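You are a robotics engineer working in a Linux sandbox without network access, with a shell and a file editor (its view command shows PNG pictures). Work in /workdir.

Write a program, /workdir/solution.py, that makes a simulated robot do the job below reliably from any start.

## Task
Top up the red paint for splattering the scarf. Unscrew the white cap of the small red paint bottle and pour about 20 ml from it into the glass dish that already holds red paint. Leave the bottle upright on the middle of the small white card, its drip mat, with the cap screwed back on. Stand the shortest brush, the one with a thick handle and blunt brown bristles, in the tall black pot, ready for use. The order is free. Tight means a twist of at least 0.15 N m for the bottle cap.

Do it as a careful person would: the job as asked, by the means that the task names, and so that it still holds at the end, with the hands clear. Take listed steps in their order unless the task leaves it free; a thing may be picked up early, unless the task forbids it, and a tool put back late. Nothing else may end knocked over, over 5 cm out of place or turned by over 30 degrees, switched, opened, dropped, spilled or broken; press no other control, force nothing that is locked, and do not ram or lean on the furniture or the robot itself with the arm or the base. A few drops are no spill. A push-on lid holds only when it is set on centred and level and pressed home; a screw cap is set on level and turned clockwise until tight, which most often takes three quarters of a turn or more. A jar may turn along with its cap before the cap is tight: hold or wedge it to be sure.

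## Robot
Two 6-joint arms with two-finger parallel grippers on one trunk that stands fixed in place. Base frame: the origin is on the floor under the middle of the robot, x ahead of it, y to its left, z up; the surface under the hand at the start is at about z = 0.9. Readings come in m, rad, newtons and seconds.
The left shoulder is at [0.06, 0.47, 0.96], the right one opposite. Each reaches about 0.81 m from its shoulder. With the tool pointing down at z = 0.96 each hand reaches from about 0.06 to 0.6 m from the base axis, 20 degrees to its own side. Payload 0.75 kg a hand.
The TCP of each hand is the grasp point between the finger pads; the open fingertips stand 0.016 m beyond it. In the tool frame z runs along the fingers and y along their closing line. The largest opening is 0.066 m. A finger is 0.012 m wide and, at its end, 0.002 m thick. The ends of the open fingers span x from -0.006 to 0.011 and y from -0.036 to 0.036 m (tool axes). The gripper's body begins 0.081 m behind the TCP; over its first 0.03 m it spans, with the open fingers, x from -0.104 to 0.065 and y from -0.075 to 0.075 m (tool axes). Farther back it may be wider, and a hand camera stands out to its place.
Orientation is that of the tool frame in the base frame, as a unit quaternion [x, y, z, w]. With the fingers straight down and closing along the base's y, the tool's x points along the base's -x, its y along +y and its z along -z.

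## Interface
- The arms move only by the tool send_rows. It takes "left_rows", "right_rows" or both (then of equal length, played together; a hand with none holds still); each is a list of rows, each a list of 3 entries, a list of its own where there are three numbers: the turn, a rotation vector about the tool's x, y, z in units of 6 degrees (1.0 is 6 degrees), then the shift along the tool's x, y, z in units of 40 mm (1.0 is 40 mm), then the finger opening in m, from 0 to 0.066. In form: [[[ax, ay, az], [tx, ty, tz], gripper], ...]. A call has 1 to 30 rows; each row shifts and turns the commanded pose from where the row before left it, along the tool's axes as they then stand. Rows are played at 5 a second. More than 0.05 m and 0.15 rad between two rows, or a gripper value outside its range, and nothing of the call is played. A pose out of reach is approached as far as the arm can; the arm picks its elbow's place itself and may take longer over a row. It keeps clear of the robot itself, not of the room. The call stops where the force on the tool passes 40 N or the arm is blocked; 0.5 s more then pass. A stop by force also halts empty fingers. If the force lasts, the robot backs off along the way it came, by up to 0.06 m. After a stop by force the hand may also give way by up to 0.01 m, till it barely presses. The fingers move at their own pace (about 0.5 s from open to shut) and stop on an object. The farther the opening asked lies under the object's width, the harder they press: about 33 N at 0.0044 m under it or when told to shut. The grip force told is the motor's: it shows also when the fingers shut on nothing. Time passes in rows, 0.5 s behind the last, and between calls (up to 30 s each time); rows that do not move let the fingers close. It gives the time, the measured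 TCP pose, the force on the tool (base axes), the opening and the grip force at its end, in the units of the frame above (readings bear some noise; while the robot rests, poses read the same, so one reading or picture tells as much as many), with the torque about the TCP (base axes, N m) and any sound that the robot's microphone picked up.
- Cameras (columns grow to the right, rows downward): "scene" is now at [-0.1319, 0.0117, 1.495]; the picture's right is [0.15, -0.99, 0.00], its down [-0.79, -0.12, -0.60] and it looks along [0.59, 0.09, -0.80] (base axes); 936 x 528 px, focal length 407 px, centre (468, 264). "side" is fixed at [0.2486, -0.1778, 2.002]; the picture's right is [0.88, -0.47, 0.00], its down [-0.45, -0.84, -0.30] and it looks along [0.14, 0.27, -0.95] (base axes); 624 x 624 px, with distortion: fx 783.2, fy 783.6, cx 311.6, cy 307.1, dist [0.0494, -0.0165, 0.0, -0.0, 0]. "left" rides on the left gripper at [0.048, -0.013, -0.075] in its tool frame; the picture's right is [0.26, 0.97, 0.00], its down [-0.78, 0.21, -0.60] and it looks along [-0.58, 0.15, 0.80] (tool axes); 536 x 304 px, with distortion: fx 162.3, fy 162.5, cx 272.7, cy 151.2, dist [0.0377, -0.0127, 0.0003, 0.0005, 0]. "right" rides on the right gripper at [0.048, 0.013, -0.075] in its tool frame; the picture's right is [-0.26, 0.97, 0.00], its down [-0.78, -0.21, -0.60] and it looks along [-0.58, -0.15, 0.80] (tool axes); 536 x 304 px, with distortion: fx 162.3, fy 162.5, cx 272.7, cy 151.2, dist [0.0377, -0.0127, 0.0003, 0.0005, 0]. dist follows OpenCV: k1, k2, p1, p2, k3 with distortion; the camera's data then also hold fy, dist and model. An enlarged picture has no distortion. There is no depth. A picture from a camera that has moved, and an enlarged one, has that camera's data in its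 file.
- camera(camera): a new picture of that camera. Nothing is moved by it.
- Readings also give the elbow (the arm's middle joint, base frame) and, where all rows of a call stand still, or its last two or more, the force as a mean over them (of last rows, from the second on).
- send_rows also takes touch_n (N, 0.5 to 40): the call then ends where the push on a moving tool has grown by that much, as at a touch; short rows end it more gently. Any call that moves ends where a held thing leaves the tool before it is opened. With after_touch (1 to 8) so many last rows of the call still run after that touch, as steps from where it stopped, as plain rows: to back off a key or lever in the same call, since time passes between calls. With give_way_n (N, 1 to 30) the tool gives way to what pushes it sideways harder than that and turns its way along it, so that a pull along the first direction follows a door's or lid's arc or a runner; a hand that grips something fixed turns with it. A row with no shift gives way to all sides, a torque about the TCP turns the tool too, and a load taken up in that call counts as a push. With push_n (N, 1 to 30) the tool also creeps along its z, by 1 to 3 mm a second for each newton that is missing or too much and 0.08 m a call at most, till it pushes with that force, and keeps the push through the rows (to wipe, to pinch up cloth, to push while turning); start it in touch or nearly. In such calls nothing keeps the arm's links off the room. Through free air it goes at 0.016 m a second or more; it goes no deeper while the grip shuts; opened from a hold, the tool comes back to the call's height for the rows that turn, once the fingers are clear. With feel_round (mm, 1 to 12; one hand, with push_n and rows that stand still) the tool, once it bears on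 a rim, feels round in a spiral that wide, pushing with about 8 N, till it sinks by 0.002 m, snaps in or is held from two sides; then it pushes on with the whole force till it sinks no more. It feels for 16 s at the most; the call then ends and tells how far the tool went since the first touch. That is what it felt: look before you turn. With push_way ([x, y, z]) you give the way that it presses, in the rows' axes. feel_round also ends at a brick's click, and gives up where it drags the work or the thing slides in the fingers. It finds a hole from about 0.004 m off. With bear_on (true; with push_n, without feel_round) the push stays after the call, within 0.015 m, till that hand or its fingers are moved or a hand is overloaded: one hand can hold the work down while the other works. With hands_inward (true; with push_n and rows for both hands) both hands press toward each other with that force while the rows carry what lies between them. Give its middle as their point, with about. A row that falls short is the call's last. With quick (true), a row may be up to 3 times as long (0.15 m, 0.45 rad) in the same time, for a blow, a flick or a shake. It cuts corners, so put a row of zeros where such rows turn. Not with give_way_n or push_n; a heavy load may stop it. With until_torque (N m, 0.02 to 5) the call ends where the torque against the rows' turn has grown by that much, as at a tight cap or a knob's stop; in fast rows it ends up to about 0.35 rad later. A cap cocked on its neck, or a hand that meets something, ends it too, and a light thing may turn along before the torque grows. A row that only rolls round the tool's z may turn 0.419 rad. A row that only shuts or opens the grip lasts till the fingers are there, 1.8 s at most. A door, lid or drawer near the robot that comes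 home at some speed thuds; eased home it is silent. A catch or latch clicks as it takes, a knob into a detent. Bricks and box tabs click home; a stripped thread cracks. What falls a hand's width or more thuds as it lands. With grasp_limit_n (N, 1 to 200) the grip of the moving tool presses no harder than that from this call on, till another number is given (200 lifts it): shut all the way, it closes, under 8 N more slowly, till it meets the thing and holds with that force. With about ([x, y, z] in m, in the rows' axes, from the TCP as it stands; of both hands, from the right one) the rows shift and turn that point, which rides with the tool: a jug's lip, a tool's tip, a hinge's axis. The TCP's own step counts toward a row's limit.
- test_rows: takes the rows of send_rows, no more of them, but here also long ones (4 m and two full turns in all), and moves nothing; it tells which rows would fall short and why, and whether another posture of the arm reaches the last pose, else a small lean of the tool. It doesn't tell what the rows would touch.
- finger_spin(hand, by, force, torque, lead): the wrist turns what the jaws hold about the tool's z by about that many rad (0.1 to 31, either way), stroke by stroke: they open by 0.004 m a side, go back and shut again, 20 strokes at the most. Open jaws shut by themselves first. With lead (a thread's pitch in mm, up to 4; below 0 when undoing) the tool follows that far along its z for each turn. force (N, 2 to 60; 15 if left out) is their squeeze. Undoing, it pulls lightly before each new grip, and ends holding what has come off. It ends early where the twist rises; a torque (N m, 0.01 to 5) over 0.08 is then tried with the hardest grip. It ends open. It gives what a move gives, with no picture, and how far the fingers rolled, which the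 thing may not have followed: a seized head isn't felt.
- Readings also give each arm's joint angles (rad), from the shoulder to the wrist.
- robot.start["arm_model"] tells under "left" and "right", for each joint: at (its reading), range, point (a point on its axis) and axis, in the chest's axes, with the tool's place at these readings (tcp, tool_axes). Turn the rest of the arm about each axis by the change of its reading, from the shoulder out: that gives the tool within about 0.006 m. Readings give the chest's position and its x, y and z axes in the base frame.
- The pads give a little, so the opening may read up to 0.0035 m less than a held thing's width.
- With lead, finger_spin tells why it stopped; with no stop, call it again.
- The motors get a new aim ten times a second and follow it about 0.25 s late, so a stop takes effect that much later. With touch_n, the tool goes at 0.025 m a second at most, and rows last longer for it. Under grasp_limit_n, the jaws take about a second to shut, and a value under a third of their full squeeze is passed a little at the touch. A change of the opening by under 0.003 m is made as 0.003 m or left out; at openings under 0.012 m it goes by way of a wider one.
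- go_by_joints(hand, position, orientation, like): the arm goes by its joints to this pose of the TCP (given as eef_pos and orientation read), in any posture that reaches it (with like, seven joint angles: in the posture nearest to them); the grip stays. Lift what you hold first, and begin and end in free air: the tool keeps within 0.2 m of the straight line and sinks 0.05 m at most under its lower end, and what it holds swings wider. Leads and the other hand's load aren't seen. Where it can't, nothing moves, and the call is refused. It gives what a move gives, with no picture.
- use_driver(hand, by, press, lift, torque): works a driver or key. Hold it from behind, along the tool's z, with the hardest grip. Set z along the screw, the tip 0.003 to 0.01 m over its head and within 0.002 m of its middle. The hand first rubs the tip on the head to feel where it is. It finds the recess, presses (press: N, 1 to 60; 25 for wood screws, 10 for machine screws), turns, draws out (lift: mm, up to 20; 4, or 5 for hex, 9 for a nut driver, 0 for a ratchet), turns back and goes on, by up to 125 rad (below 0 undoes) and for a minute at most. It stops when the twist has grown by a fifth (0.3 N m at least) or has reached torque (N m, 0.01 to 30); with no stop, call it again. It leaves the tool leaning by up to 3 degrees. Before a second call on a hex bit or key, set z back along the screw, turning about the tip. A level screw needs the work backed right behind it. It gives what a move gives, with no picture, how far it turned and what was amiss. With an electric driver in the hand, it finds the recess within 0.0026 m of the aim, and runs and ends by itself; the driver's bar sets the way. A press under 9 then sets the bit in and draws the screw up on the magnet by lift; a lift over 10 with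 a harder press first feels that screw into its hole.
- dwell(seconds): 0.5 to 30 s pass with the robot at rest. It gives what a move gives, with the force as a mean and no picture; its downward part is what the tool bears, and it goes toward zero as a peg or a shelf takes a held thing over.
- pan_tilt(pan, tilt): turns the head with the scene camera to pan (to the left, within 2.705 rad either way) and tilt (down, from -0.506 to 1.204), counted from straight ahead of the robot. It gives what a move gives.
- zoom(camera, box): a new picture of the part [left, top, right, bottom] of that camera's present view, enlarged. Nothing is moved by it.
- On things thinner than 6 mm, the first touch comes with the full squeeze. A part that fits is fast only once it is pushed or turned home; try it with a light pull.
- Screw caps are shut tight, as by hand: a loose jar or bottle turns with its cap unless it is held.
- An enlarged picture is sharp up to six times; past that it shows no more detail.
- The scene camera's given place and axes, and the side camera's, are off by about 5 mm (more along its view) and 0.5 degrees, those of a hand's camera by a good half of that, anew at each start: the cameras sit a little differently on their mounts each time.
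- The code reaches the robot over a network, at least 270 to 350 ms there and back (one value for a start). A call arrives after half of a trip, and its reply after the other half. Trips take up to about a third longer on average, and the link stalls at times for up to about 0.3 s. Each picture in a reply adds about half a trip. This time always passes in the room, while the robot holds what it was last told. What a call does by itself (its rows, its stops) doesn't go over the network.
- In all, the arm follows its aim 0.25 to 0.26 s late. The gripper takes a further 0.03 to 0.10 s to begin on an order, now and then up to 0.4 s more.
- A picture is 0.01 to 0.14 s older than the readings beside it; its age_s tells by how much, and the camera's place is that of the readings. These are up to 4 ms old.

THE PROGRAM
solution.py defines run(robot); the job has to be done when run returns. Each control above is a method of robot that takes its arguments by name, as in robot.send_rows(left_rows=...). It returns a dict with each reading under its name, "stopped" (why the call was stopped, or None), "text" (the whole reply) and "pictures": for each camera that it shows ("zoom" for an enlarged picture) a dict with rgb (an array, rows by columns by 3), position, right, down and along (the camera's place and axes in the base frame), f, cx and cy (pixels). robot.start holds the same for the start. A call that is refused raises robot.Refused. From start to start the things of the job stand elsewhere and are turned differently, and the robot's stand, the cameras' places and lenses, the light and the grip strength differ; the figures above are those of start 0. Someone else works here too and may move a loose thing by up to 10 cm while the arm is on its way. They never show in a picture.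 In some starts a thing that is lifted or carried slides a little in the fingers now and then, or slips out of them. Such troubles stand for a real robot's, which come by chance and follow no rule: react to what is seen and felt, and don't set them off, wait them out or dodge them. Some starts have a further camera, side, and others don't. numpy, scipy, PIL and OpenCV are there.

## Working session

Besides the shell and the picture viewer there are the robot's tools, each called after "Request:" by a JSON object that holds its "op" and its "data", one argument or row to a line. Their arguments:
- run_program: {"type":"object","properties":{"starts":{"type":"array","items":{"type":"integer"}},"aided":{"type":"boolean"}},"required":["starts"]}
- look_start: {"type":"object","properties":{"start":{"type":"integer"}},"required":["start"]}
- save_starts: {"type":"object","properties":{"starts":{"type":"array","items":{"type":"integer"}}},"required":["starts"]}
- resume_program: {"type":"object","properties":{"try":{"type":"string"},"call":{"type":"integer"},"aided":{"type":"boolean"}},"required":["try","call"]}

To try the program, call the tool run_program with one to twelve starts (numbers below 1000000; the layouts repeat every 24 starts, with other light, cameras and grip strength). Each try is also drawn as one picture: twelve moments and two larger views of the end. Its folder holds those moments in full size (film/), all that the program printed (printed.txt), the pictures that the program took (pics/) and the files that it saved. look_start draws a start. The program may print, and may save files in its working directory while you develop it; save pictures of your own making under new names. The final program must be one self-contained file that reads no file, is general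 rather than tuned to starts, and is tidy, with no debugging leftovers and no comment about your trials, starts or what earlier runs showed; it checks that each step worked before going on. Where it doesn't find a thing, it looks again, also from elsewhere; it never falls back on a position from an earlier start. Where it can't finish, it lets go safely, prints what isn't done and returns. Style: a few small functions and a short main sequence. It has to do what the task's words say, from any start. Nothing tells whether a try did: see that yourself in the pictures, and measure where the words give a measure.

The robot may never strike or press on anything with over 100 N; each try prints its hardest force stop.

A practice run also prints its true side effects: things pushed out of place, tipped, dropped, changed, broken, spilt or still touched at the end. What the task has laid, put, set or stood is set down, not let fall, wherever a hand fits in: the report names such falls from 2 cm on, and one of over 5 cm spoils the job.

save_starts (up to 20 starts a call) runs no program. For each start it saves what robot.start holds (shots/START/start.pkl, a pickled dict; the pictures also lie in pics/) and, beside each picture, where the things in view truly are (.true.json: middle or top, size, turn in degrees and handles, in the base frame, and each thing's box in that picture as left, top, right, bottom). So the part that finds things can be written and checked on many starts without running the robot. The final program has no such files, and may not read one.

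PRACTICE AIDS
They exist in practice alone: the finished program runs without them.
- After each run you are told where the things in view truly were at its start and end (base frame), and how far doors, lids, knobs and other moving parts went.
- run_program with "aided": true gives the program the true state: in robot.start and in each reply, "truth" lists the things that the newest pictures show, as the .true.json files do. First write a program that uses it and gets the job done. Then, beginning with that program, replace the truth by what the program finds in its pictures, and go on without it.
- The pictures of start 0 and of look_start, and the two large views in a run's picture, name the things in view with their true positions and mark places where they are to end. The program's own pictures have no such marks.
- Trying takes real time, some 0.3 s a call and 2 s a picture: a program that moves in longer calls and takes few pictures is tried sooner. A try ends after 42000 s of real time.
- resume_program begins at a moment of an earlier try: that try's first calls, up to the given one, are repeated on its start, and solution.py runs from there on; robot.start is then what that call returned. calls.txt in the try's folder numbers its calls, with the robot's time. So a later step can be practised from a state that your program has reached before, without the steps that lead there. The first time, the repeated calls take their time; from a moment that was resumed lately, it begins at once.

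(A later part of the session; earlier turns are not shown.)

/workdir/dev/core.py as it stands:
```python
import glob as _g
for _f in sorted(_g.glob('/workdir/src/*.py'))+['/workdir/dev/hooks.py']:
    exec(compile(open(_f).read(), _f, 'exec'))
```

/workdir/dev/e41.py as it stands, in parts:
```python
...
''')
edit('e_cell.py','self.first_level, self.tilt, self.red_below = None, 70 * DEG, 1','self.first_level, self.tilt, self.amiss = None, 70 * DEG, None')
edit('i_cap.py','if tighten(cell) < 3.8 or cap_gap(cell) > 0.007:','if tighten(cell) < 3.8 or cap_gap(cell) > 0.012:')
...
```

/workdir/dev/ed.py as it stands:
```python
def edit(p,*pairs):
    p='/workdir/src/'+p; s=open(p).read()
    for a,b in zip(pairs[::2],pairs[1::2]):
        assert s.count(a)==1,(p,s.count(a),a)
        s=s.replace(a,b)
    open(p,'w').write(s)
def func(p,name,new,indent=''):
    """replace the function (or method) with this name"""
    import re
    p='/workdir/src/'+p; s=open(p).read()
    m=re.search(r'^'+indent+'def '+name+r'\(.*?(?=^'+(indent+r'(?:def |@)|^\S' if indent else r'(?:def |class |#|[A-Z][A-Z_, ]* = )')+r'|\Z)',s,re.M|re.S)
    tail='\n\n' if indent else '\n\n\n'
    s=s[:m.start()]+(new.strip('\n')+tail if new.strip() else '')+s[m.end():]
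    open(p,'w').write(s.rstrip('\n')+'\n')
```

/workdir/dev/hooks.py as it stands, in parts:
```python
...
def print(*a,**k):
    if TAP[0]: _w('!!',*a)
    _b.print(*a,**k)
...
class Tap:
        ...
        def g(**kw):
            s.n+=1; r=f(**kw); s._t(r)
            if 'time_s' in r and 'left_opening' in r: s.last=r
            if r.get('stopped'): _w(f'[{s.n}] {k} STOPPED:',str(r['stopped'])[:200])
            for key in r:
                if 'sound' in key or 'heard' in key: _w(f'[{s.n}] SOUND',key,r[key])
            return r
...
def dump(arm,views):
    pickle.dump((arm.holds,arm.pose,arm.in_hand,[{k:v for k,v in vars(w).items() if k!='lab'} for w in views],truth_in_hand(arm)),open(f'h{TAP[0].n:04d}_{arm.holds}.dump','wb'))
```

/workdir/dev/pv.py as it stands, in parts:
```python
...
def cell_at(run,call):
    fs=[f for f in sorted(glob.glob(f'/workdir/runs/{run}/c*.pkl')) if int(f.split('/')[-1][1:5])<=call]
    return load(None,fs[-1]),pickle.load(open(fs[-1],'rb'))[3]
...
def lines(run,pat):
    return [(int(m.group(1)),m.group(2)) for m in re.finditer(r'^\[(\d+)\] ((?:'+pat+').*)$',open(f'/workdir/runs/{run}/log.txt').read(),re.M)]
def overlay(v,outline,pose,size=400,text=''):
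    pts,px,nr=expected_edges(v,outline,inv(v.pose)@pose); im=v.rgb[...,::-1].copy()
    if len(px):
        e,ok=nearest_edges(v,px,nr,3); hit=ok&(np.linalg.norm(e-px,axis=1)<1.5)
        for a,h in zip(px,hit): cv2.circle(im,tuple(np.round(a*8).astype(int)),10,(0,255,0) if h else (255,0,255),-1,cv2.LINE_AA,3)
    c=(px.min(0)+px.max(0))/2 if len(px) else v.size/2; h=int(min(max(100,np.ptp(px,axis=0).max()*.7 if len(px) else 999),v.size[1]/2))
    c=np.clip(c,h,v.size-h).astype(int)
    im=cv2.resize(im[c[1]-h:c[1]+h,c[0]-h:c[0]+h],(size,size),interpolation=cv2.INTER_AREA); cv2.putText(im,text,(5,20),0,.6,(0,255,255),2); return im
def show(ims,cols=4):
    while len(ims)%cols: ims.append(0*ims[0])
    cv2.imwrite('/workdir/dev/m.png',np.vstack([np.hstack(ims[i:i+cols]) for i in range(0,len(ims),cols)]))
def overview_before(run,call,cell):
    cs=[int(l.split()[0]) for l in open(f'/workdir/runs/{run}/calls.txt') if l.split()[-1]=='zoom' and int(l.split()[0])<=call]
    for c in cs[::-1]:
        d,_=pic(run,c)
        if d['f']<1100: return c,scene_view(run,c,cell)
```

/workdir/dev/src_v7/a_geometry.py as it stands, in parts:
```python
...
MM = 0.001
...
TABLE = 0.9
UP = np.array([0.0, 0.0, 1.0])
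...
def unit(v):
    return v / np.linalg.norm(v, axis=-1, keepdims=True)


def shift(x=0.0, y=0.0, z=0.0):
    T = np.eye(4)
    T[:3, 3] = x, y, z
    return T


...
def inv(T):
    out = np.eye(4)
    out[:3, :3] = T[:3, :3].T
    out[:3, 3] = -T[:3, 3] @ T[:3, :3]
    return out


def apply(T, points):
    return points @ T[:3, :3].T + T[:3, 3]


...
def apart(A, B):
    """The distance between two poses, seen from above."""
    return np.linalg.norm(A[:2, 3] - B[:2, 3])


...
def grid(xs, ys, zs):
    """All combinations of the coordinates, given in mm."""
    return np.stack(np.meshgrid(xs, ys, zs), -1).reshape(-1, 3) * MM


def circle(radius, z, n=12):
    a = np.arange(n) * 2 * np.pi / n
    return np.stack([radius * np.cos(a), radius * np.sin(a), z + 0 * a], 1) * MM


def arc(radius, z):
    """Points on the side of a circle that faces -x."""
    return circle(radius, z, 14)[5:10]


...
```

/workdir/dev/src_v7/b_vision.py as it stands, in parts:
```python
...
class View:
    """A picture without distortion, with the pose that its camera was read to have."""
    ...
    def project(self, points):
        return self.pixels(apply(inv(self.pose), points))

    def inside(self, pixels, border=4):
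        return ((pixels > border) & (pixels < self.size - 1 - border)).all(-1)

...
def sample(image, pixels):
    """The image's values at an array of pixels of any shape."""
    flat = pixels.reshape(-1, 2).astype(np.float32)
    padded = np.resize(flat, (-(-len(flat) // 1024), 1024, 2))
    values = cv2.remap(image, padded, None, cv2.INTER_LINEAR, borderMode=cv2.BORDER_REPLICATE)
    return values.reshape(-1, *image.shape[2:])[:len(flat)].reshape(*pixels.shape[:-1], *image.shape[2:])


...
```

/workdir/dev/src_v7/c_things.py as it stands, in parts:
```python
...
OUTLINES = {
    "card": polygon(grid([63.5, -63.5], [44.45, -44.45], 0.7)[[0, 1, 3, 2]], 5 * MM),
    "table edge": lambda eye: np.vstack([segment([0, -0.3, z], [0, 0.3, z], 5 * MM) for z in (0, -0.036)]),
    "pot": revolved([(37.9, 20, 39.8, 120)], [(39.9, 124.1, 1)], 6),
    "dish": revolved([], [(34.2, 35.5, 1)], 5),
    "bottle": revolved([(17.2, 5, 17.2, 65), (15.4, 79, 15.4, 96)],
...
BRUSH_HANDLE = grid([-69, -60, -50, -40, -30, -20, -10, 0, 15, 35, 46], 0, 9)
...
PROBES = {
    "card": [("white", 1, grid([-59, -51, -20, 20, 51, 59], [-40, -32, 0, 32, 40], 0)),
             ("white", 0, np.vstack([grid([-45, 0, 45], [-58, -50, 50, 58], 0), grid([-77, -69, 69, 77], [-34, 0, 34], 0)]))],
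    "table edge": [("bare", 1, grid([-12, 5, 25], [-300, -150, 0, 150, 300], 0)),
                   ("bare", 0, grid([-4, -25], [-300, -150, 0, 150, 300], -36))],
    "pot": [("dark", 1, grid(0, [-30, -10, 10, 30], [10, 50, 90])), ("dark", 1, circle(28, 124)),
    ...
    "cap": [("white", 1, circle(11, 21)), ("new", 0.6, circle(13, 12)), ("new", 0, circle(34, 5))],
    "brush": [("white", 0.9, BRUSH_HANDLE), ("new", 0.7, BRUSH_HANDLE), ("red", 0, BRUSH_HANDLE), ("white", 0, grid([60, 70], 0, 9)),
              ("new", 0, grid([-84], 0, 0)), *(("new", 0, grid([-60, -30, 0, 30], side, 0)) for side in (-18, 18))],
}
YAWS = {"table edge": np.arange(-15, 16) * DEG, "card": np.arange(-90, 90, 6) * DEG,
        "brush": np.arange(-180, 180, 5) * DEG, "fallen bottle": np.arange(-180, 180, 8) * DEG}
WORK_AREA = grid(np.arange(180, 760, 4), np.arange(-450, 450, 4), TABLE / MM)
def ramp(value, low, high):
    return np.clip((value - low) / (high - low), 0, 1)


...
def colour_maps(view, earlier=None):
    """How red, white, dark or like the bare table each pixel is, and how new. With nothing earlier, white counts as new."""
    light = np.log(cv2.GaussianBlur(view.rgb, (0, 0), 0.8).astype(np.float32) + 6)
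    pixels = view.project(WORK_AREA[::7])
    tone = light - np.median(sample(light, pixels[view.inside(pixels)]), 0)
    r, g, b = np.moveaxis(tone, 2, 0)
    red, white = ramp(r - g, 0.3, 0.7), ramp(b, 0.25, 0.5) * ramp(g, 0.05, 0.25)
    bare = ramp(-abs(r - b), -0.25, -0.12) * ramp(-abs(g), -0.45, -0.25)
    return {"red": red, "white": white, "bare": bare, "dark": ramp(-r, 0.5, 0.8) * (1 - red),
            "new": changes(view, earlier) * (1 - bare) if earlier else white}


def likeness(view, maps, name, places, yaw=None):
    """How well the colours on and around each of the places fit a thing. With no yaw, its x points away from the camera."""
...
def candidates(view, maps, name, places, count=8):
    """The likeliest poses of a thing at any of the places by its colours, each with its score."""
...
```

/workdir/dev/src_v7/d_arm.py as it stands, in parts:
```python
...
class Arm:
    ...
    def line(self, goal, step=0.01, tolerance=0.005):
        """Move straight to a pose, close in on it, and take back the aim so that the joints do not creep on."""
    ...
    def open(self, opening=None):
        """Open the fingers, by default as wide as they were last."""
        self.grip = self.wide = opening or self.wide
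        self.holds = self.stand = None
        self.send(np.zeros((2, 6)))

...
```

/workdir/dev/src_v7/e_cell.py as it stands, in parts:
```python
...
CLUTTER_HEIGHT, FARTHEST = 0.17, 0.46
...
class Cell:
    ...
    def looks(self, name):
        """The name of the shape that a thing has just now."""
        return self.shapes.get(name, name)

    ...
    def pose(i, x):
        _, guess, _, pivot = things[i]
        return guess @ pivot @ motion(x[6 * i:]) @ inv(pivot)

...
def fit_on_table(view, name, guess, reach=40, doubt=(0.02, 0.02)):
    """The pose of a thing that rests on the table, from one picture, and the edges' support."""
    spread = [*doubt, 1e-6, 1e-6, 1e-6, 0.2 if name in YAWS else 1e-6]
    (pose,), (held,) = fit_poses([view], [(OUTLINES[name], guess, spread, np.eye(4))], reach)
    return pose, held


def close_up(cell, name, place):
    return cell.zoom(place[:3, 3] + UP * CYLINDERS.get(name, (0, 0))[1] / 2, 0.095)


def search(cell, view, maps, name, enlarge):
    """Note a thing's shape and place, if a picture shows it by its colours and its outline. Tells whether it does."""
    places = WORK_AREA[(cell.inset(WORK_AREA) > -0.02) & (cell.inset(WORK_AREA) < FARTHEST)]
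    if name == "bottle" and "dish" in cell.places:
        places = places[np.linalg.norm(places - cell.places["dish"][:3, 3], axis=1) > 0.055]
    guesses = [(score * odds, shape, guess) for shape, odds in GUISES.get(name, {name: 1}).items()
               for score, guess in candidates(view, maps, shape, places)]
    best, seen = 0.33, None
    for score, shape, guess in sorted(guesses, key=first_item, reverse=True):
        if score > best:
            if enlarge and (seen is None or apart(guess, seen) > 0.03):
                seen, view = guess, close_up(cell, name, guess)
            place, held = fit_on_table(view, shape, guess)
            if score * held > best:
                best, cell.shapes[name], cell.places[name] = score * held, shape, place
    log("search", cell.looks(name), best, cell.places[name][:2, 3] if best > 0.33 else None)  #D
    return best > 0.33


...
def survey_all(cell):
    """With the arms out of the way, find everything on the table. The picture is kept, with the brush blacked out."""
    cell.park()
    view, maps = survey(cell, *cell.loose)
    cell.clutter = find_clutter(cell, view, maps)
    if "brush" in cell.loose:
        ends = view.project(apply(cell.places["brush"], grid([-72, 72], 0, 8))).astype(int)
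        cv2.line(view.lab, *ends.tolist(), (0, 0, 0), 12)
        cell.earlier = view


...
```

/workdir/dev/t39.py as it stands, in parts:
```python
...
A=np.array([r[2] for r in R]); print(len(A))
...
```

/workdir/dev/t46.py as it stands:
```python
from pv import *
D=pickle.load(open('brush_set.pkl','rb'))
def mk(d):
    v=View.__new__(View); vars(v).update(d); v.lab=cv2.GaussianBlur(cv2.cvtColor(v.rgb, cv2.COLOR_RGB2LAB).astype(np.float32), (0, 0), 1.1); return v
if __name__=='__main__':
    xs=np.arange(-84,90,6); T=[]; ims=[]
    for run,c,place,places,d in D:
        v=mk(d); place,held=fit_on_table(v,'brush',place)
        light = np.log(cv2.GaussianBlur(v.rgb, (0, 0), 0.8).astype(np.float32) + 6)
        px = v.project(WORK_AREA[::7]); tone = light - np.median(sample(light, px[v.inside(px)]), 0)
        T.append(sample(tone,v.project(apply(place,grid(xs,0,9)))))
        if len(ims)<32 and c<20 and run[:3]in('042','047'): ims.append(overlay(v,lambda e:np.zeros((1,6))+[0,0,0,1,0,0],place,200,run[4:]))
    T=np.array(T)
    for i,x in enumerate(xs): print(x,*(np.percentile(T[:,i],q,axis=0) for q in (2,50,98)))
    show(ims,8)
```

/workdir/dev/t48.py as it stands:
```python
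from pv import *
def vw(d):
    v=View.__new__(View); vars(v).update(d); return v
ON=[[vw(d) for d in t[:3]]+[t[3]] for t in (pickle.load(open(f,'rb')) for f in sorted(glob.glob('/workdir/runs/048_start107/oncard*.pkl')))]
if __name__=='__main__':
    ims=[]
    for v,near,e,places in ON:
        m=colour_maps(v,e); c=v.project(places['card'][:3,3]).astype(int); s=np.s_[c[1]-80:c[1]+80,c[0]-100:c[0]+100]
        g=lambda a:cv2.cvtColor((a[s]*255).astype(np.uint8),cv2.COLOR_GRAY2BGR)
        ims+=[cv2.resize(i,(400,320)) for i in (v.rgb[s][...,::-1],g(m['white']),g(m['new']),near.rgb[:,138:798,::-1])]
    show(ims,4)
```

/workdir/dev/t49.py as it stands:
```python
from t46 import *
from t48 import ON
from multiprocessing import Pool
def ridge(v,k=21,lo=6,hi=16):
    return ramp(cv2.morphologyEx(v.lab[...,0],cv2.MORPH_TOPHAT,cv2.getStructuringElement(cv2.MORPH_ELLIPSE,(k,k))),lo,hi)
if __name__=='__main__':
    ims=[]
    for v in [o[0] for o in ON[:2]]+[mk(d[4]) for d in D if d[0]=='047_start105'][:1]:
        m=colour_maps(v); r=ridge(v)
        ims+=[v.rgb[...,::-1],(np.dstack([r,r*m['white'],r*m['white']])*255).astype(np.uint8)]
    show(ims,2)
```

View /workdir/dev/m.png

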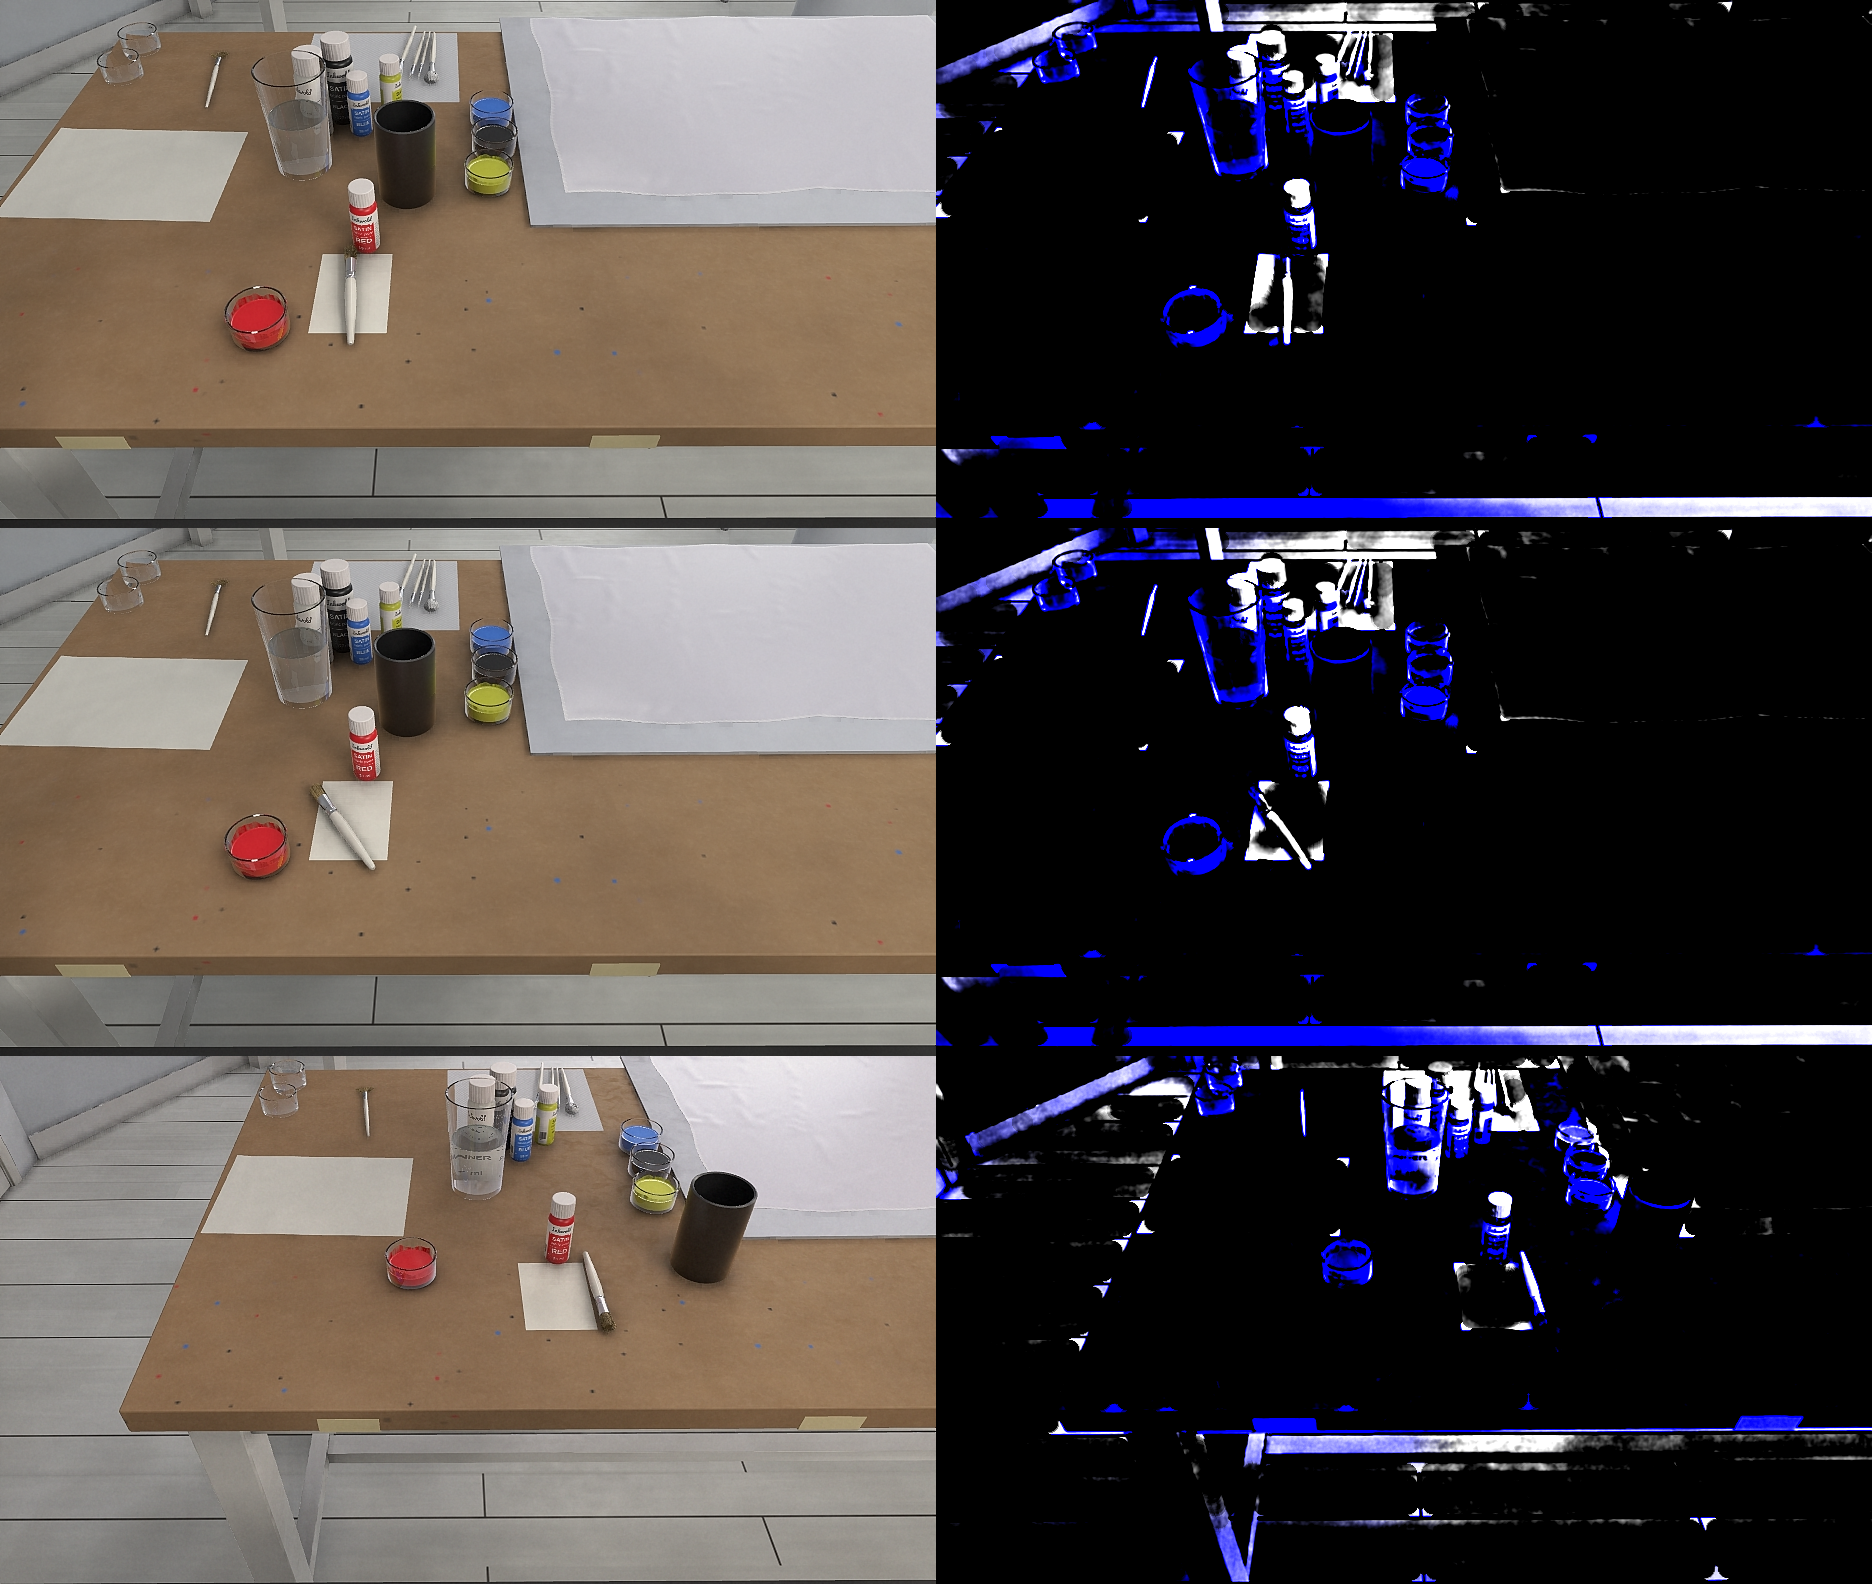

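```bash
cd /workdir/dev; cat > t50.py <<'E'
from t49 import *
import sys
H=BRUSH_HANDLE
def P(side,xs=(-60,-30,0,30),end=-84,split=True):
    return [("white", 0.9, H), ("ridge", 0.9, H), ("red", 0, H), ("white", 0, grid([60, 70], 0, 9)),("ridge", 0, grid([end], 0, 0)),
            *([("ridge", 0, grid(xs, s, 4)) for s in (-side, side)] if split else [("ridge",0,grid(xs,[-side,side],4))])]
VAR={'a':(P(13),21,6,16),'b':(P(13,split=False),21,6,16),'c':(P(13),17,8,20),'d':(P(13)+[("red",0,grid([-60,-40,-20,0,20,40],[-13,13],4))],19,8,20)}
items=[(r,c,p,pl,d) for r,c,p,pl,d in D if c<20]+[('oncard',i,pl['brush'],pl,vars(v)) for i,(v,n,e,pl) in enumerate(ON)]
def one(item):
    run,c,place,places,d=item
    v=mk(d); m=colour_maps(v)
    inset=apply(inv(places['table edge']),WORK_AREA)[:,0]; A=WORK_AREA[(inset>-.02)&(inset<FARTHEST)]
    res=[]
    for pr,k,lo,hi in VAR.values():
        m['ridge']=ridge(v,k,lo,hi); PROBES['brush']=[pr[1],pr[0]]+pr[2:]
        cs=candidates(v,m,'brush',A,6)
        tr=[s for s,g in cs if apart(g,place)<.02 and g[:3,0]@place[:3,0]>.98]
        fl=[s for s,g in cs if apart(g,place)<.05 and g[:3,0]@place[:3,0]<-.9]
        fa=[s for s,g in cs if apart(g,place)>.05]
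        res.append([max(tr+[0]),max(fl+[0]),max(fa+[0])])
    return run,c,np.array(res)
R=Pool(2).map(one,items); A=np.array([r[2] for r in R])
for i,k in enumerate(VAR): print(k,'true',np.sort(A[:,i,0])[:6],'flip',np.sort(A[:,i,1])[-3:],np.median(A[:,i,1]),'false',np.sort(A[:,i,2])[-6:],np.median(A[:,i,2]))
for r in R:
    if r[0] in('oncard','047_start105','040_start33') or r[2][:,2].max()>.5: print(r[0],r[1],r[2].ravel())
E
time python t50.py
```

```text
a true [0.75 0.93 0.94 0.95 0.96 0.98] flip [1. 1. 1.] 0.9396816254782677 false [0.8  0.81 0.81 0.82 0.82 0.82] 0.5126759159612656
b true [0.83 0.96 0.96 0.97 0.98 0.99] flip [1. 1. 1.] 0.9535844640493393 false [0.8  0.81 0.81 0.82 0.82 0.82] 0.6428739769363404
c true [0.87 0.97 0.99 0.99 0.99 0.99] flip [1. 1. 1.] 0.9692982284712791 false [0.81 0.81 0.82 0.82 0.82 0.82] 0.6815513543343544
d true [0.83 0.96 0.98 0.99 0.99 0.99] flip [1. 1. 1.] 0.9657602567076683 false [0.81 0.81 0.82 0.82 0.82 0.82] 0.5963473190116882
037_start24 6 [0.99 0.97 0.8  0.99 0.98 0.81 0.99 0.97 0.82 0.99 0.97 0.82]
037_start27 6 [1.   0.82 0.65 1.   0.87 0.73 1.   0.84 0.68 1.   0.84 0.68]
037_start28 6 [1.   0.94 0.75 1.   0.94 0.76 1.   1.   0.77 1.   1.   0.77]
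037_start29 6 [1.   0.99 0.6  1.   0.99 0.7  1.   0.99 0.62 1.   0.99 0.61]
040_start30 5 [1.   0.94 0.79 1.   0.94 0.79 1.   0.96 0.   1.   0.96 0.  ]
040_start31 6 [0.99 0.99 0.   0.99 0.99 0.   0.99 0.99 0.69 0.99 0.99 0.  ]
040_start32 5 [1.   0.98 0.71 1.   0.98 0.75 1.   0.98 0.74 1.   0.98 0.74]
040_start33 6 [0.99 0.94 0.   0.99 0.96 0.   0.99 0.98 0.54 0.99 0.98 0.  ]
040_start35 6 [0.99 0.99 0.   0.99 0.99 0.   1.   0.99 0.81 1.   0.99 0.  ]
040_start36 6 [0.98 0.85 0.78 0.99 0.91 0.8  1.   0.92 0.81 1.   0.92 0.81]
040_start37 6 [1.   0.93 0.82 1.   0.93 0.82 1.   0.97 0.82 1.   0.97 0.82]
040_start38 6 [1.   0.92 0.82 1.   0.92 0.82 1.   0.96 0.82 1.   0.95 0.82]
040_start39 6 [0.99 0.95 0.   0.99 0.95 0.   0.99 0.95 0.77 0.99 0.95 0.77]
042_start42 5 [0.99 0.61 0.61 0.99 0.79 0.7  1.   0.68 0.6  1.   0.68 0.6 ]
042_start44 6 [0.99 0.7  0.77 0.99 0.75 0.77 0.99 0.76 0.78 0.99 0.76 0.78]
042_start45 6 [0.96 0.95 0.   0.98 0.96 0.   0.99 0.98 0.77 0.99 0.97 0.73]
042_start49 6 [0.99 0.99 0.64 0.99 0.99 0.   0.99 0.99 0.74 0.99 0.99 0.73]
042_start50 5 [1.   1.   0.   1.   1.   0.67 1.   1.   0.   1.   1.   0.  ]
042_start51 6 [1.   0.8  0.66 1.   0.82 0.68 1.   0.88 0.69 1.   0.85 0.69]
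042_start52 6 [1.   0.98 0.81 1.   0.98 0.82 1.   0.98 0.81 1.   0.98 0.81]
042_start53 6 [1.   0.94 0.64 1.   0.97 0.7  1.   1.   0.7  1.   1.   0.7 ]
047_start102 5 [1.   0.92 0.68 1.   0.92 0.75 1.   0.94 0.78 1.   0.93 0.78]
047_start104 5 [1.   0.99 0.   1.   0.99 0.75 1.   0.99 0.76 1.   0.99 0.76]
047_start105 6 [0.98 0.92 0.65 0.99 0.93 0.65 0.99 0.95 0.69 0.99 0.96 0.68]
047_start107 6 [1.   1.   0.54 1.   1.   0.67 1.   1.   0.   1.   1.   0.  ]
047_start108 6 [1.   0.76 0.68 1.   0.85 0.74 1.   0.82 0.74 1.   0.81 0.73]
047_start109 6 [1.   0.98 0.81 1.   0.98 0.81 1.   0.98 0.81 1.   0.98 0.81]
047_start110 5 [1.   0.84 0.82 1.   0.87 0.64 1.   0.93 0.82 1.   0.93 0.82]
047_start111 6 [0.99 0.94 0.69 0.99 0.96 0.72 0.99 0.97 0.74 0.99 0.97 0.71]
047_start112 5 [0.93 0.98 0.   0.97 0.98 0.62 1.   0.99 0.   0.98 0.99 0.  ]
oncard 0 [0.99 0.93 0.   0.99 0.93 0.   0.99 0.91 0.68 0.99 0.89 0.  ]
oncard 1 [0.75 0.55 0.   0.83 0.66 0.63 0.87 0.63 0.   0.83 0.64 0.  ]
oncard 2 [0.94 0.85 0.51 0.96 0.92 0.62 0.99 0.95 0.54 0.99 0.95 0.5 ]
real	2m47.932s
user	5m11.351s
sys	0m0.518s
```

```bash
cd /workdir/dev; cat > t51.py <<'E'
from t49 import *
import sys
H=BRUSH_HANDLE
PROBES['brush']=[("ridge", 0.9, H),("white", 0.9, H), ("red", 0, H), ("white", 0, grid([60, 70], 0, 9)),("ridge", 0, grid([-84], 0, 0)),
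            ("ridge",0,grid((-60,-30,0,30),[-13,13],4))]
def one(item):
    run,c,place,places,d=item
    v=mk(d); m=colour_maps(v); m['ridge']=ridge(v,19,8,20)
    if run=='oncard': near=ON[c][1]
    else:
        n=[k for k,t in lines(run,'search brush') if k>c][0]
        near=View(pic(run,n)[0]); near.pose=near.read@inv(v.read)@v.pose
        if not near.inside(near.project(place[:3,3]),120): near=None
    inset=apply(inv(places['table edge']),WORK_AREA)[:,0]; A=WORK_AREA[(inset>-.02)&(inset<FARTHEST)]
    rows=[]
    for s,g in candidates(v,m,'brush',A,6):
        if s<.4: continue
        close=apart(g,place)<.05
        p,h=fit_on_table(near if close and near else v,'brush',g); s2=likeness(v,m,'brush',p[None,:3,3],np.arctan2(p[1,0],p[0,0]))[0]
        k=2 if not close else 0 if p[:3,0]@place[:3,0]>0 else 1
        rows.append((k,s,h,s2,apart(p,place)/MM,g[0,3],g[1,3],apply(inv(places['table edge']),g[:3,3])[0],near is not None))
    return run,c,np.array(rows,float)
items=[(r,c,p,pl,d) for r,c,p,pl,d in D if c<20 or r[:3]=='047']+[('oncard',i,pl['brush'],pl,vars(v)) for i,(v,n,e,pl) in enumerate(ON)]
R=Pool(2).map(one,items); pickle.dump(R,open('r51.pkl','wb'))
for run,c,a in R:
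    out=[]
    for k in range(3):
        b=a[a[:,0]==k]
        out.append(b[np.argmax(b[:,1]*b[:,2])][[1,2,3,4] if k<2 else [1,2,3,5,6,7]] if len(b) else '-')
    print(run,c,int(a[0,-1]),*out)
E
time python t51.py
```

```text
037_start24 6 1 [0.99 0.93 0.97 1.48] [ 0.98  0.52  0.2  19.57] [0.82 0.68 0.2  0.28 0.05 0.04]
037_start25 6 1 [0.99 0.9  1.   1.  ] [0.99 0.6  0.19 3.3 ] [ 0.73  0.76  0.16  0.32 -0.18  0.08]
037_start26 5 1 [1.   0.91 1.   2.43] [1.   0.54 0.18 1.29] -
037_start27 6 1 [1.   0.87 0.96 7.77] [0.74 0.64 0.15 7.33] [ 0.74  0.7   0.17  0.38 -0.16  0.14]
037_start28 6 1 [1.   0.93 1.   5.  ] [ 1.    0.55  0.2  24.75] [ 0.77  0.69  0.2   0.32 -0.17  0.08]
037_start29 6 1 [1.   0.95 1.   1.16] [ 0.99  0.44  0.93 21.27] [ 0.72  0.71  0.23  0.28 -0.07  0.04]
040_start30 5 1 [1.   0.91 0.99 4.55] [ 0.98  0.52  0.2  25.93] -
040_start31 6 1 [0.99 0.92 0.88 6.2 ] [ 0.99  0.5   0.83 12.98] [ 0.69  0.9   0.95  0.41 -0.23  0.12]
040_start32 5 1 [1.   0.83 0.99 2.1 ] [0.73 0.65 0.07 1.89] [ 0.73  0.8   0.03  0.56 -0.02  0.32]
040_start33 6 1 [0.99 0.81 0.99 2.04] [ 0.97  0.51  0.88 30.92] -
040_start34 5 1 [0.99 0.83 1.   1.26] [0.92 0.58 0.17 1.12] -
040_start35 6 1 [1.   0.88 1.   1.23] [0.99 0.63 0.17 1.91] -
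040_start36 6 1 [1.   0.91 0.82 0.85] [ 0.96  0.56  0.17 21.34] [ 0.82  0.7   0.16  0.36 -0.16  0.02]
040_start37 6 1 [1.   0.94 1.   3.08] [ 0.97  0.5   0.2  25.5 ] [ 0.82  0.69  0.21  0.29 -0.07  0.06]
040_start38 6 1 [1.   0.94 0.99 7.28] [ 0.95  0.57  0.27 15.27] [ 0.82  0.68  0.22  0.28 -0.23  0.03]
040_start39 6 1 [0.99 0.92 0.92 6.78] [ 0.95  0.52  0.41 10.27] [ 0.78  0.74  0.39  0.39 -0.35  0.15]
040_start40 5 1 [1.   0.91 0.97 0.32] [0.95 0.66 0.1  1.43] -
040_start41 5 1 [1.   0.87 0.97 6.3 ] [ 0.92  0.47  0.18 13.68] [ 0.55  0.78  0.03  0.57 -0.01  0.33]
042_start42 5 1 [1.   0.94 1.   0.18] [ 0.83  0.54  0.2  21.2 ] [ 0.67  0.9   0.99  0.31 -0.    0.07]
042_start43 6 1 [0.99 0.88 1.   5.89] [0.97 0.65 0.17 6.1 ] -
042_start44 6 1 [0.99 0.86 0.95 2.21] [0.78 0.59 0.16 0.53] [ 0.78  0.85  0.15  0.41 -0.3   0.12]
042_start45 6 1 [0.99 0.88 0.49 2.27] [0.97 0.59 0.2  4.81] [ 0.77  0.77  0.6   0.31 -0.13  0.02]
042_start46 6 1 [0.97 0.94 0.78 7.21] [ 0.97  0.55  0.21 33.53] -
042_start47 6 1 [1.   0.85 1.   2.46] [1.   0.59 0.17 0.76] -
042_start48 6 1 [1.   0.91 1.   1.38] [ 0.81  0.5   0.2  20.67] -
042_start49 6 1 [0.99 0.91 1.   2.91] [1.   0.58 0.25 4.76] [ 0.77  0.76  0.37  0.33 -0.18  0.09]
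042_start50 5 1 [1.   0.92 1.   4.22] [1.   0.49 0.57 1.81] [ 0.66  0.73  0.02  0.57 -0.02  0.33]
042_start51 6 1 [1.   0.89 0.93 6.84] [ 0.87  0.56  0.18 29.  ] [ 0.76  0.76  0.16  0.38 -0.16  0.14]
042_start52 6 1 [1.   0.95 0.97 3.65] [ 0.98  0.56  0.19 23.38] [ 0.82  0.67  0.2   0.32 -0.17  0.08]
042_start53 6 1 [1.   0.91 0.99 1.44] [ 1.    0.53  0.97 24.31] [ 0.7   0.68  0.58  0.29 -0.07  0.05]
047_start102 5 1 [1.   0.92 1.   0.08] [0.85 0.57 0.18 1.22] -
047_start102 76 0 [1.   0.88 1.   0.34] [0.94 0.68 0.19 3.14] [ 0.76  0.68  0.28  0.28 -0.06  0.05]
047_start103 6 1 [0.99 0.91 0.9  0.07] [ 0.98  0.5   0.79 19.83] -
047_start103 72 0 [0.99 0.91 0.95 0.84] [0.99 0.7  0.17 1.11] -
047_start104 5 1 [1.   0.88 0.99 0.21] [0.99 0.65 0.35 0.51] [ 0.76  0.75  0.44  0.38 -0.15  0.14]
047_start104 69 0 [1.   0.96 1.   0.47] [0.99 0.71 0.1  2.33] [ 0.77  0.73  0.45  0.38 -0.15  0.14]
047_start105 6 1 [0.99 0.86 0.96 2.61] [0.96 0.54 0.6  7.27] [ 0.68  0.81  0.51  0.58 -0.19  0.25]
047_start105 75 0 [0.99 0.82 0.45 0.8 ] [0.97 0.8  0.22 3.6 ] -
047_start106 6 1 [0.99 0.79 1.   0.03] [0.92 0.57 0.17 4.03] -
047_start106 70 0 [0.99 0.89 1.   0.61] [0.84 0.71 0.17 1.27] -
047_start107 6 1 [1.   0.85 1.   0.09] [1.   0.64 0.17 2.97] -
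047_start107 68 0 [1.   0.77 1.   0.71] [1.   0.74 0.17 1.49] -
047_start108 6 1 [1.   0.94 0.87 0.19] [ 0.88  0.5   0.18 21.07] [ 0.77  0.65  0.17  0.36 -0.16  0.02]
047_start108 71 0 [1.   0.91 0.92 0.39] [ 0.89  0.72  0.16 21.67] [ 0.75  0.76  0.52  0.36 -0.16  0.02]
047_start109 6 1 [1.   0.91 1.   0.12] [ 0.98  0.52  0.2  22.71] [ 0.81  0.63  0.2   0.3  -0.06  0.06]
047_start109 81 0 [1.   0.83 1.   0.42] [0.98 0.73 0.18 0.5 ] [ 0.79  0.6   0.12  0.29 -0.07  0.05]
047_start110 5 1 [1.   0.92 0.99 0.03] [ 0.93  0.55  0.21 20.77] [ 0.82  0.54  0.16  0.28 -0.22  0.03]
047_start110 71 0 [1.   0.93 1.   0.54] [0.91 0.75 0.24 0.86] [ 0.7   0.67  0.24  0.28 -0.23  0.03]
047_start111 6 1 [0.99 0.92 0.94 0.17] [0.97 0.51 0.5  3.89] [ 0.73  0.74  0.52  0.39 -0.35  0.15]
047_start111 66 0 [0.99 0.9  0.98 0.41] [0.95 0.77 0.18 0.61] [ 0.74  0.69  0.51  0.39 -0.35  0.15]
047_start112 5 1 [0.99 0.88 0.96 0.06] [0.99 0.61 0.07 1.77] -
047_start112 73 0 [0.99 0.86 0.98 0.79] [0.98 0.83 0.13 0.51] -
047_start113 5 1 [1.   0.86 0.99 0.08] [ 0.96  0.47  0.25 18.23] -
047_start113 73 1 [1.   0.88 1.   0.03] [ 0.99  0.49  0.55 18.87] -
oncard 0 1 [0.99 0.91 0.95 3.  ] [0.89 0.68 0.12 3.83] -
oncard 1 1 [0.85 0.89 0.54 2.62] [0.62 0.66 0.08 1.96] [0.63 0.72 0.09 0.58 0.1  0.34]
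oncard 2 1 [0.99 0.81 0.92 2.2 ] [ 0.97  0.67  0.9  22.89] [0.62 0.73 0.08 0.58 0.1  0.34]
real	1m7.100s
user	1m56.111s
sys	0m2.077s
```

```bash
cd /workdir/dev; python - <<'E'
from ed import *
edit('c_things.py','''    "brush": [("white", 0.9, BRUSH_HANDLE), ("new", 0.7, BRUSH_HANDLE), ("red", 0, BRUSH_HANDLE), ("white", 0, grid([60, 70], 0, 9)),
              ("new", 0, grid([-84], 0, 0)), *(("new", 0, grid([-60, -30, 0, 30], side, 0)) for side in (-18, 18))],''',
'''    "brush": [("ridge", 0.9, BRUSH_HANDLE), ("white", 0.9, BRUSH_HANDLE), ("red", 0, BRUSH_HANDLE), ("white", 0, grid([60, 70], 0, 9)),
              ("ridge", 0, grid([-84], 0, 0)), ("ridge", 0, grid([-60, -30, 0, 30], [-13, 13], 4))],''',
'''    """How red, white, dark or like the bare table each pixel is, and how new. With nothing earlier, white counts as new."""''',
'''    """How red, white, dark or like the bare table each pixel is, whether on a narrow bright ridge, and how new.

    With no earlier picture, white counts as new.
    """''',
'''    return {"red": red, "white": white, "bare": bare, "dark": ramp(-r, 0.5, 0.8) * (1 - red),
''','''    ridge = cv2.morphologyEx(view.lab[..., 0], cv2.MORPH_TOPHAT, cv2.getStructuringElement(cv2.MORPH_ELLIPSE, (19, 19)))
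    return {"red": red, "white": white, "bare": bare, "dark": ramp(-r, 0.5, 0.8) * (1 - red), "ridge": ramp(ridge, 8, 20),
''')
edit('e_cell.py','''    best, seen = 0.33, None
''','''    best, seen, near = 0.33, None, view
''','''                seen, view = guess, close_up(cell, name, guess)
            place, held = fit_on_table(view, shape, guess)
            if score * held > best:
''','''                seen, near = guess, close_up(cell, name, guess)
            place, held = fit_on_table(near, shape, guess)
            yaw = np.arctan2(place[1, 0], place[0, 0]) if shape in YAWS else None
            AGAIN.append((shape, score, held, likeness(view, maps, shape, place[None, :3, 3], yaw)[0]))  #D
            if score * held > best and likeness(view, maps, shape, place[None, :3, 3], yaw)[0] > 0.25:
''','''if best > 0.33 else None)  #D''','''if best > 0.33 else None, again())  #D''',
'''    """With the arms out of the way, find everything on the table. The picture is kept, with the brush blacked out."""''',
'''    """With the arms out of the way, find everything on the table. A picture without a loose cap is kept for comparison."""''',
'''    if "brush" in cell.loose:
        ends = view.project(apply(cell.places["brush"], grid([-72, 72], 0, 8))).astype(int)
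        cv2.line(view.lab, *ends.tolist(), (0, 0, 0), 12)
        cell.earlier = view
''','''    if cell.looks("bottle") != "open bottle":
        cell.earlier = view
''')
E
cat >> hooks.py <<'E'
AGAIN=[]
def again():
    t=' '.join(f'({n[:4]} {a:.2f} {b:.2f} {c:.2f})' for n,a,b,c in AGAIN); AGAIN.clear(); return t
E
cat > t52.py <<'E'
"""colour score at the fitted place, for all things, on the searches of finished runs"""
from pv import *
from multiprocessing import Pool
def one(run):
    out=[]
    for c,txt in lines(run,'search '):
        m=re.match(r'search ([a-z ]+) ([\d.]+) \[\s*(\S+)\s+(\S+)\s*\]',txt)
        if not m or m.group(1) in('cap',): continue
        shape=m.group(1)
        if shape in('table edge','card','brush') or (shape in('pot','dish') and c%3): continue
        try:
            cell,_=cell_at(run,c if c>30 else 0)
            if c>30 and not abs(cell.head).max(): cell,_=cell_at(run,c+40)
            oc,v=overview_before(run,c,cell)
        except Exception as e: continue
        maps=colour_maps(v); g=shift(float(m.group(3)),float(m.group(4)),TABLE)
        s=max(likeness(v,maps,shape,g[None,:3,3],y)[0] for y in YAWS.get(shape,[None]))
        out.append((shape,s,run,c))
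    return out
runs=sorted(p.split('/')[-1] for n in ('042','047') for p in glob.glob(f'/workdir/runs/{n}_start*'))
R=sum(Pool(2).map(one,runs),[])
for k in sorted({r[0] for r in R}):
    a=sorted(r[1:] for r in R if r[0]==k); print(k,len(a),' '.join(f'{s:.2f}({r[4:]}@{c})' for s,r,c in a[:8]))
E
time python t52.py
```

```text
bottle 201 0.36(start102@565) 0.42(start108@593) 0.62(start103@578) 0.67(start49@487) 0.69(start48@255) 0.77(start48@531) 0.77(start43@533) 0.80(start42@568)
dish 69 0.84(start44@651) 0.86(start111@297) 0.89(start52@15) 0.90(start111@474) 0.90(start45@15) 0.90(start50@90) 0.90(start50@204) 0.90(start45@102)
fallen bottle 4 0.63(start46@373) 0.65(start46@200) 0.76(start46@263) 0.77(start46@309)
pot 92 0.74(start43@150) 0.75(start110@87) 0.75(start102@216) 0.75(start110@81) 0.76(start45@198) 0.79(start53@165) 0.80(start44@183) 0.80(start44@252)
real	0m36.067s
user	1m3.726s
sys	0m5.051s
```

```bash
cd /workdir/dev; python - <<'E'
from ed import *
edit('e_cell.py','''yaw)[0] > 0.25:''','''yaw)[0] > score / 4:''')
E
cat > t53.py <<'E'
from pv import *
ims=[]
for run,c in (('047_start102',565),('047_start108',593),('047_start103',578),('042_start43',533)):
    txt=dict(lines(run,'search bottle'))[c]; m=re.match(r'search ([a-z ]+) ([\d.]+) \[\s*(\S+)\s+(\S+)\s*\]',txt)
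    cell,_=cell_at(run,c); oc,v=overview_before(run,c,cell); maps=colour_maps(v); g=shift(float(m.group(3)),float(m.group(4)),TABLE)
    x=unit((g[:3,3]-v.pose[:3,3])*[1,1,0]); ax=np.stack([x,np.cross(UP,x),UP])
    print(txt,[(col,sh,round(float(sample(maps[col],v.project(g[:3,3]+p@ax)).mean()),2)) for col,sh,p in PROBES['bottle']])
    ims.append(overlay(v,OUTLINES['bottle'],g,400,run))
show(ims)
E
python t53.py
```

```text
search bottle 0.4655 [0.417 0.011] [('red', 0.9, 0.87), ('red', 0.35, 0.13), ('red', 0, 0.0), ('white', 0.9, 1.0), ('red', 0, 0.0)]
search bottle 0.671 [ 0.521 -0.089] [('red', 0.9, 0.88), ('red', 0.35, 0.16), ('red', 0, 0.0), ('white', 0.9, 0.85), ('red', 0, 0.0)]
search bottle 0.7762 [ 0.477 -0.087] [('red', 0.9, 0.95), ('red', 0.35, 0.22), ('red', 0, 0.0), ('white', 0.9, 0.94), ('red', 0, 0.0)]
search bottle 0.5582 [ 0.428 -0.037] [('red', 0.9, 0.93), ('red', 0.35, 0.27), ('red', 0, 0.0), ('white', 0.9, 0.99), ('red', 0, 0.0)]
```

View /workdir/dev/m.png

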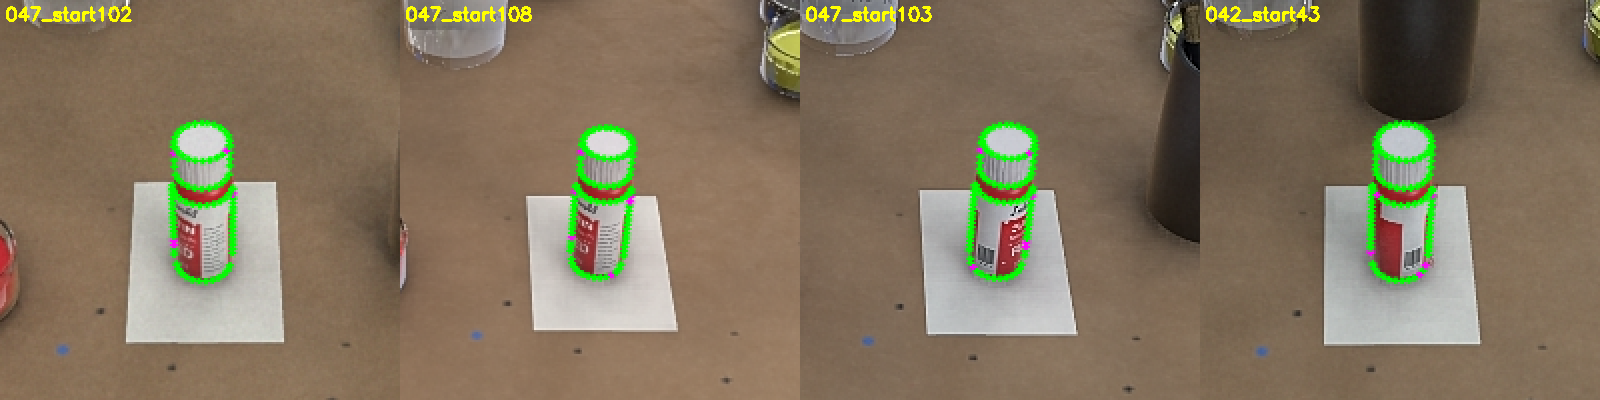

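```bash
cd /workdir/dev; cat > t54.py <<'E'
from pv import *
from multiprocessing import Pool
old=PROBES['bottle']; body=np.vstack([arc(17, z) for z in (3, 15, 30)])
wide=np.vstack([circle(17,z,28)[8:21] for z in (3,15,30)])
VAR={'old':old,'s.12':[old[0],('red',.12,body)]+old[2:],'wide.2':[old[0],('red',.2,wide)]+old[2:],'none':[old[0],('bare',0,body)]+old[2:]}
def one(run):
    out=[]
    for c,txt in lines(run,'search ')[6:]:
        m=re.match(r'search ((?:fallen )?bottle) ([\d.]+) \[\s*(\S+)\s+(\S+)\s*\]',txt)
        if not m or (c<200 and m.group(1)=='bottle' and c>95): continue
        try:
            cell,_=cell_at(run,c)
            if not abs(cell.head).max(): cell,_=cell_at(run,c+40)
            oc,v=overview_before(run,c,cell)
        except Exception as e: continue
        maps=colour_maps(v); g=shift(float(m.group(3)),float(m.group(4)),TABLE)
        A=WORK_AREA[(cell.inset(WORK_AREA)>-.02)&(cell.inset(WORK_AREA)<FARTHEST)]; A=A[np.linalg.norm(A-cell.places['dish'][:3,3],axis=1)>.055]
        row=[]
        for p in VAR.values():
            PROBES['bottle']=p; cs=candidates(v,maps,'bottle',A,4); up=m.group(1)=='bottle'
            row+=[likeness(v,maps,'bottle',g[None,:3,3])[0] if up else 9,max([s for s,h in cs if apart(g,h)<.01]+[0]) if up else 9,max([s for s,h in cs if apart(g,h)>.035 or not up]+[0])]
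        out.append(row)
    return out
runs=sorted(p.split('/')[-1] for n in ('040','042','047') for p in glob.glob(f'/workdir/runs/{n}_start*'))
R=np.array(sum(Pool(2).map(one,runs),[])); print(len(R))
for i,k in enumerate(VAR): print(k,'at fit',np.sort(R[:,3*i])[:6],'best',np.sort(R[:,3*i+1])[:6],'false',np.sort(R[:,3*i+2])[-6:])
E
time python t54.py
```

```text
191
old at fit [0.36 0.42 0.45 0.53 0.62 0.67] best [0.56 0.67 0.7  0.71 0.71 0.73] false [0.01 0.02 0.03 0.05 0.12 0.22]
s.12 at fit [0.8  0.81 0.81 0.81 0.84 0.84] best [0.7  0.71 0.73 0.73 0.74 0.76] false [0.02 0.06 0.09 0.14 0.19 0.28]
wide.2 at fit [0.59 0.6  0.71 0.75 0.79 0.8 ] best [0.7  0.7  0.73 0.73 0.73 0.75] false [0.04 0.05 0.07 0.07 0.19 0.28]
none at fit [0.58 0.69 0.69 0.71 0.71 0.72] best [0.67 0.68 0.7  0.7  0.71 0.72] false [0.39 0.39 0.41 0.41 0.41 0.41]
real	1m4.534s
user	1m50.189s
sys	0m5.609s
```

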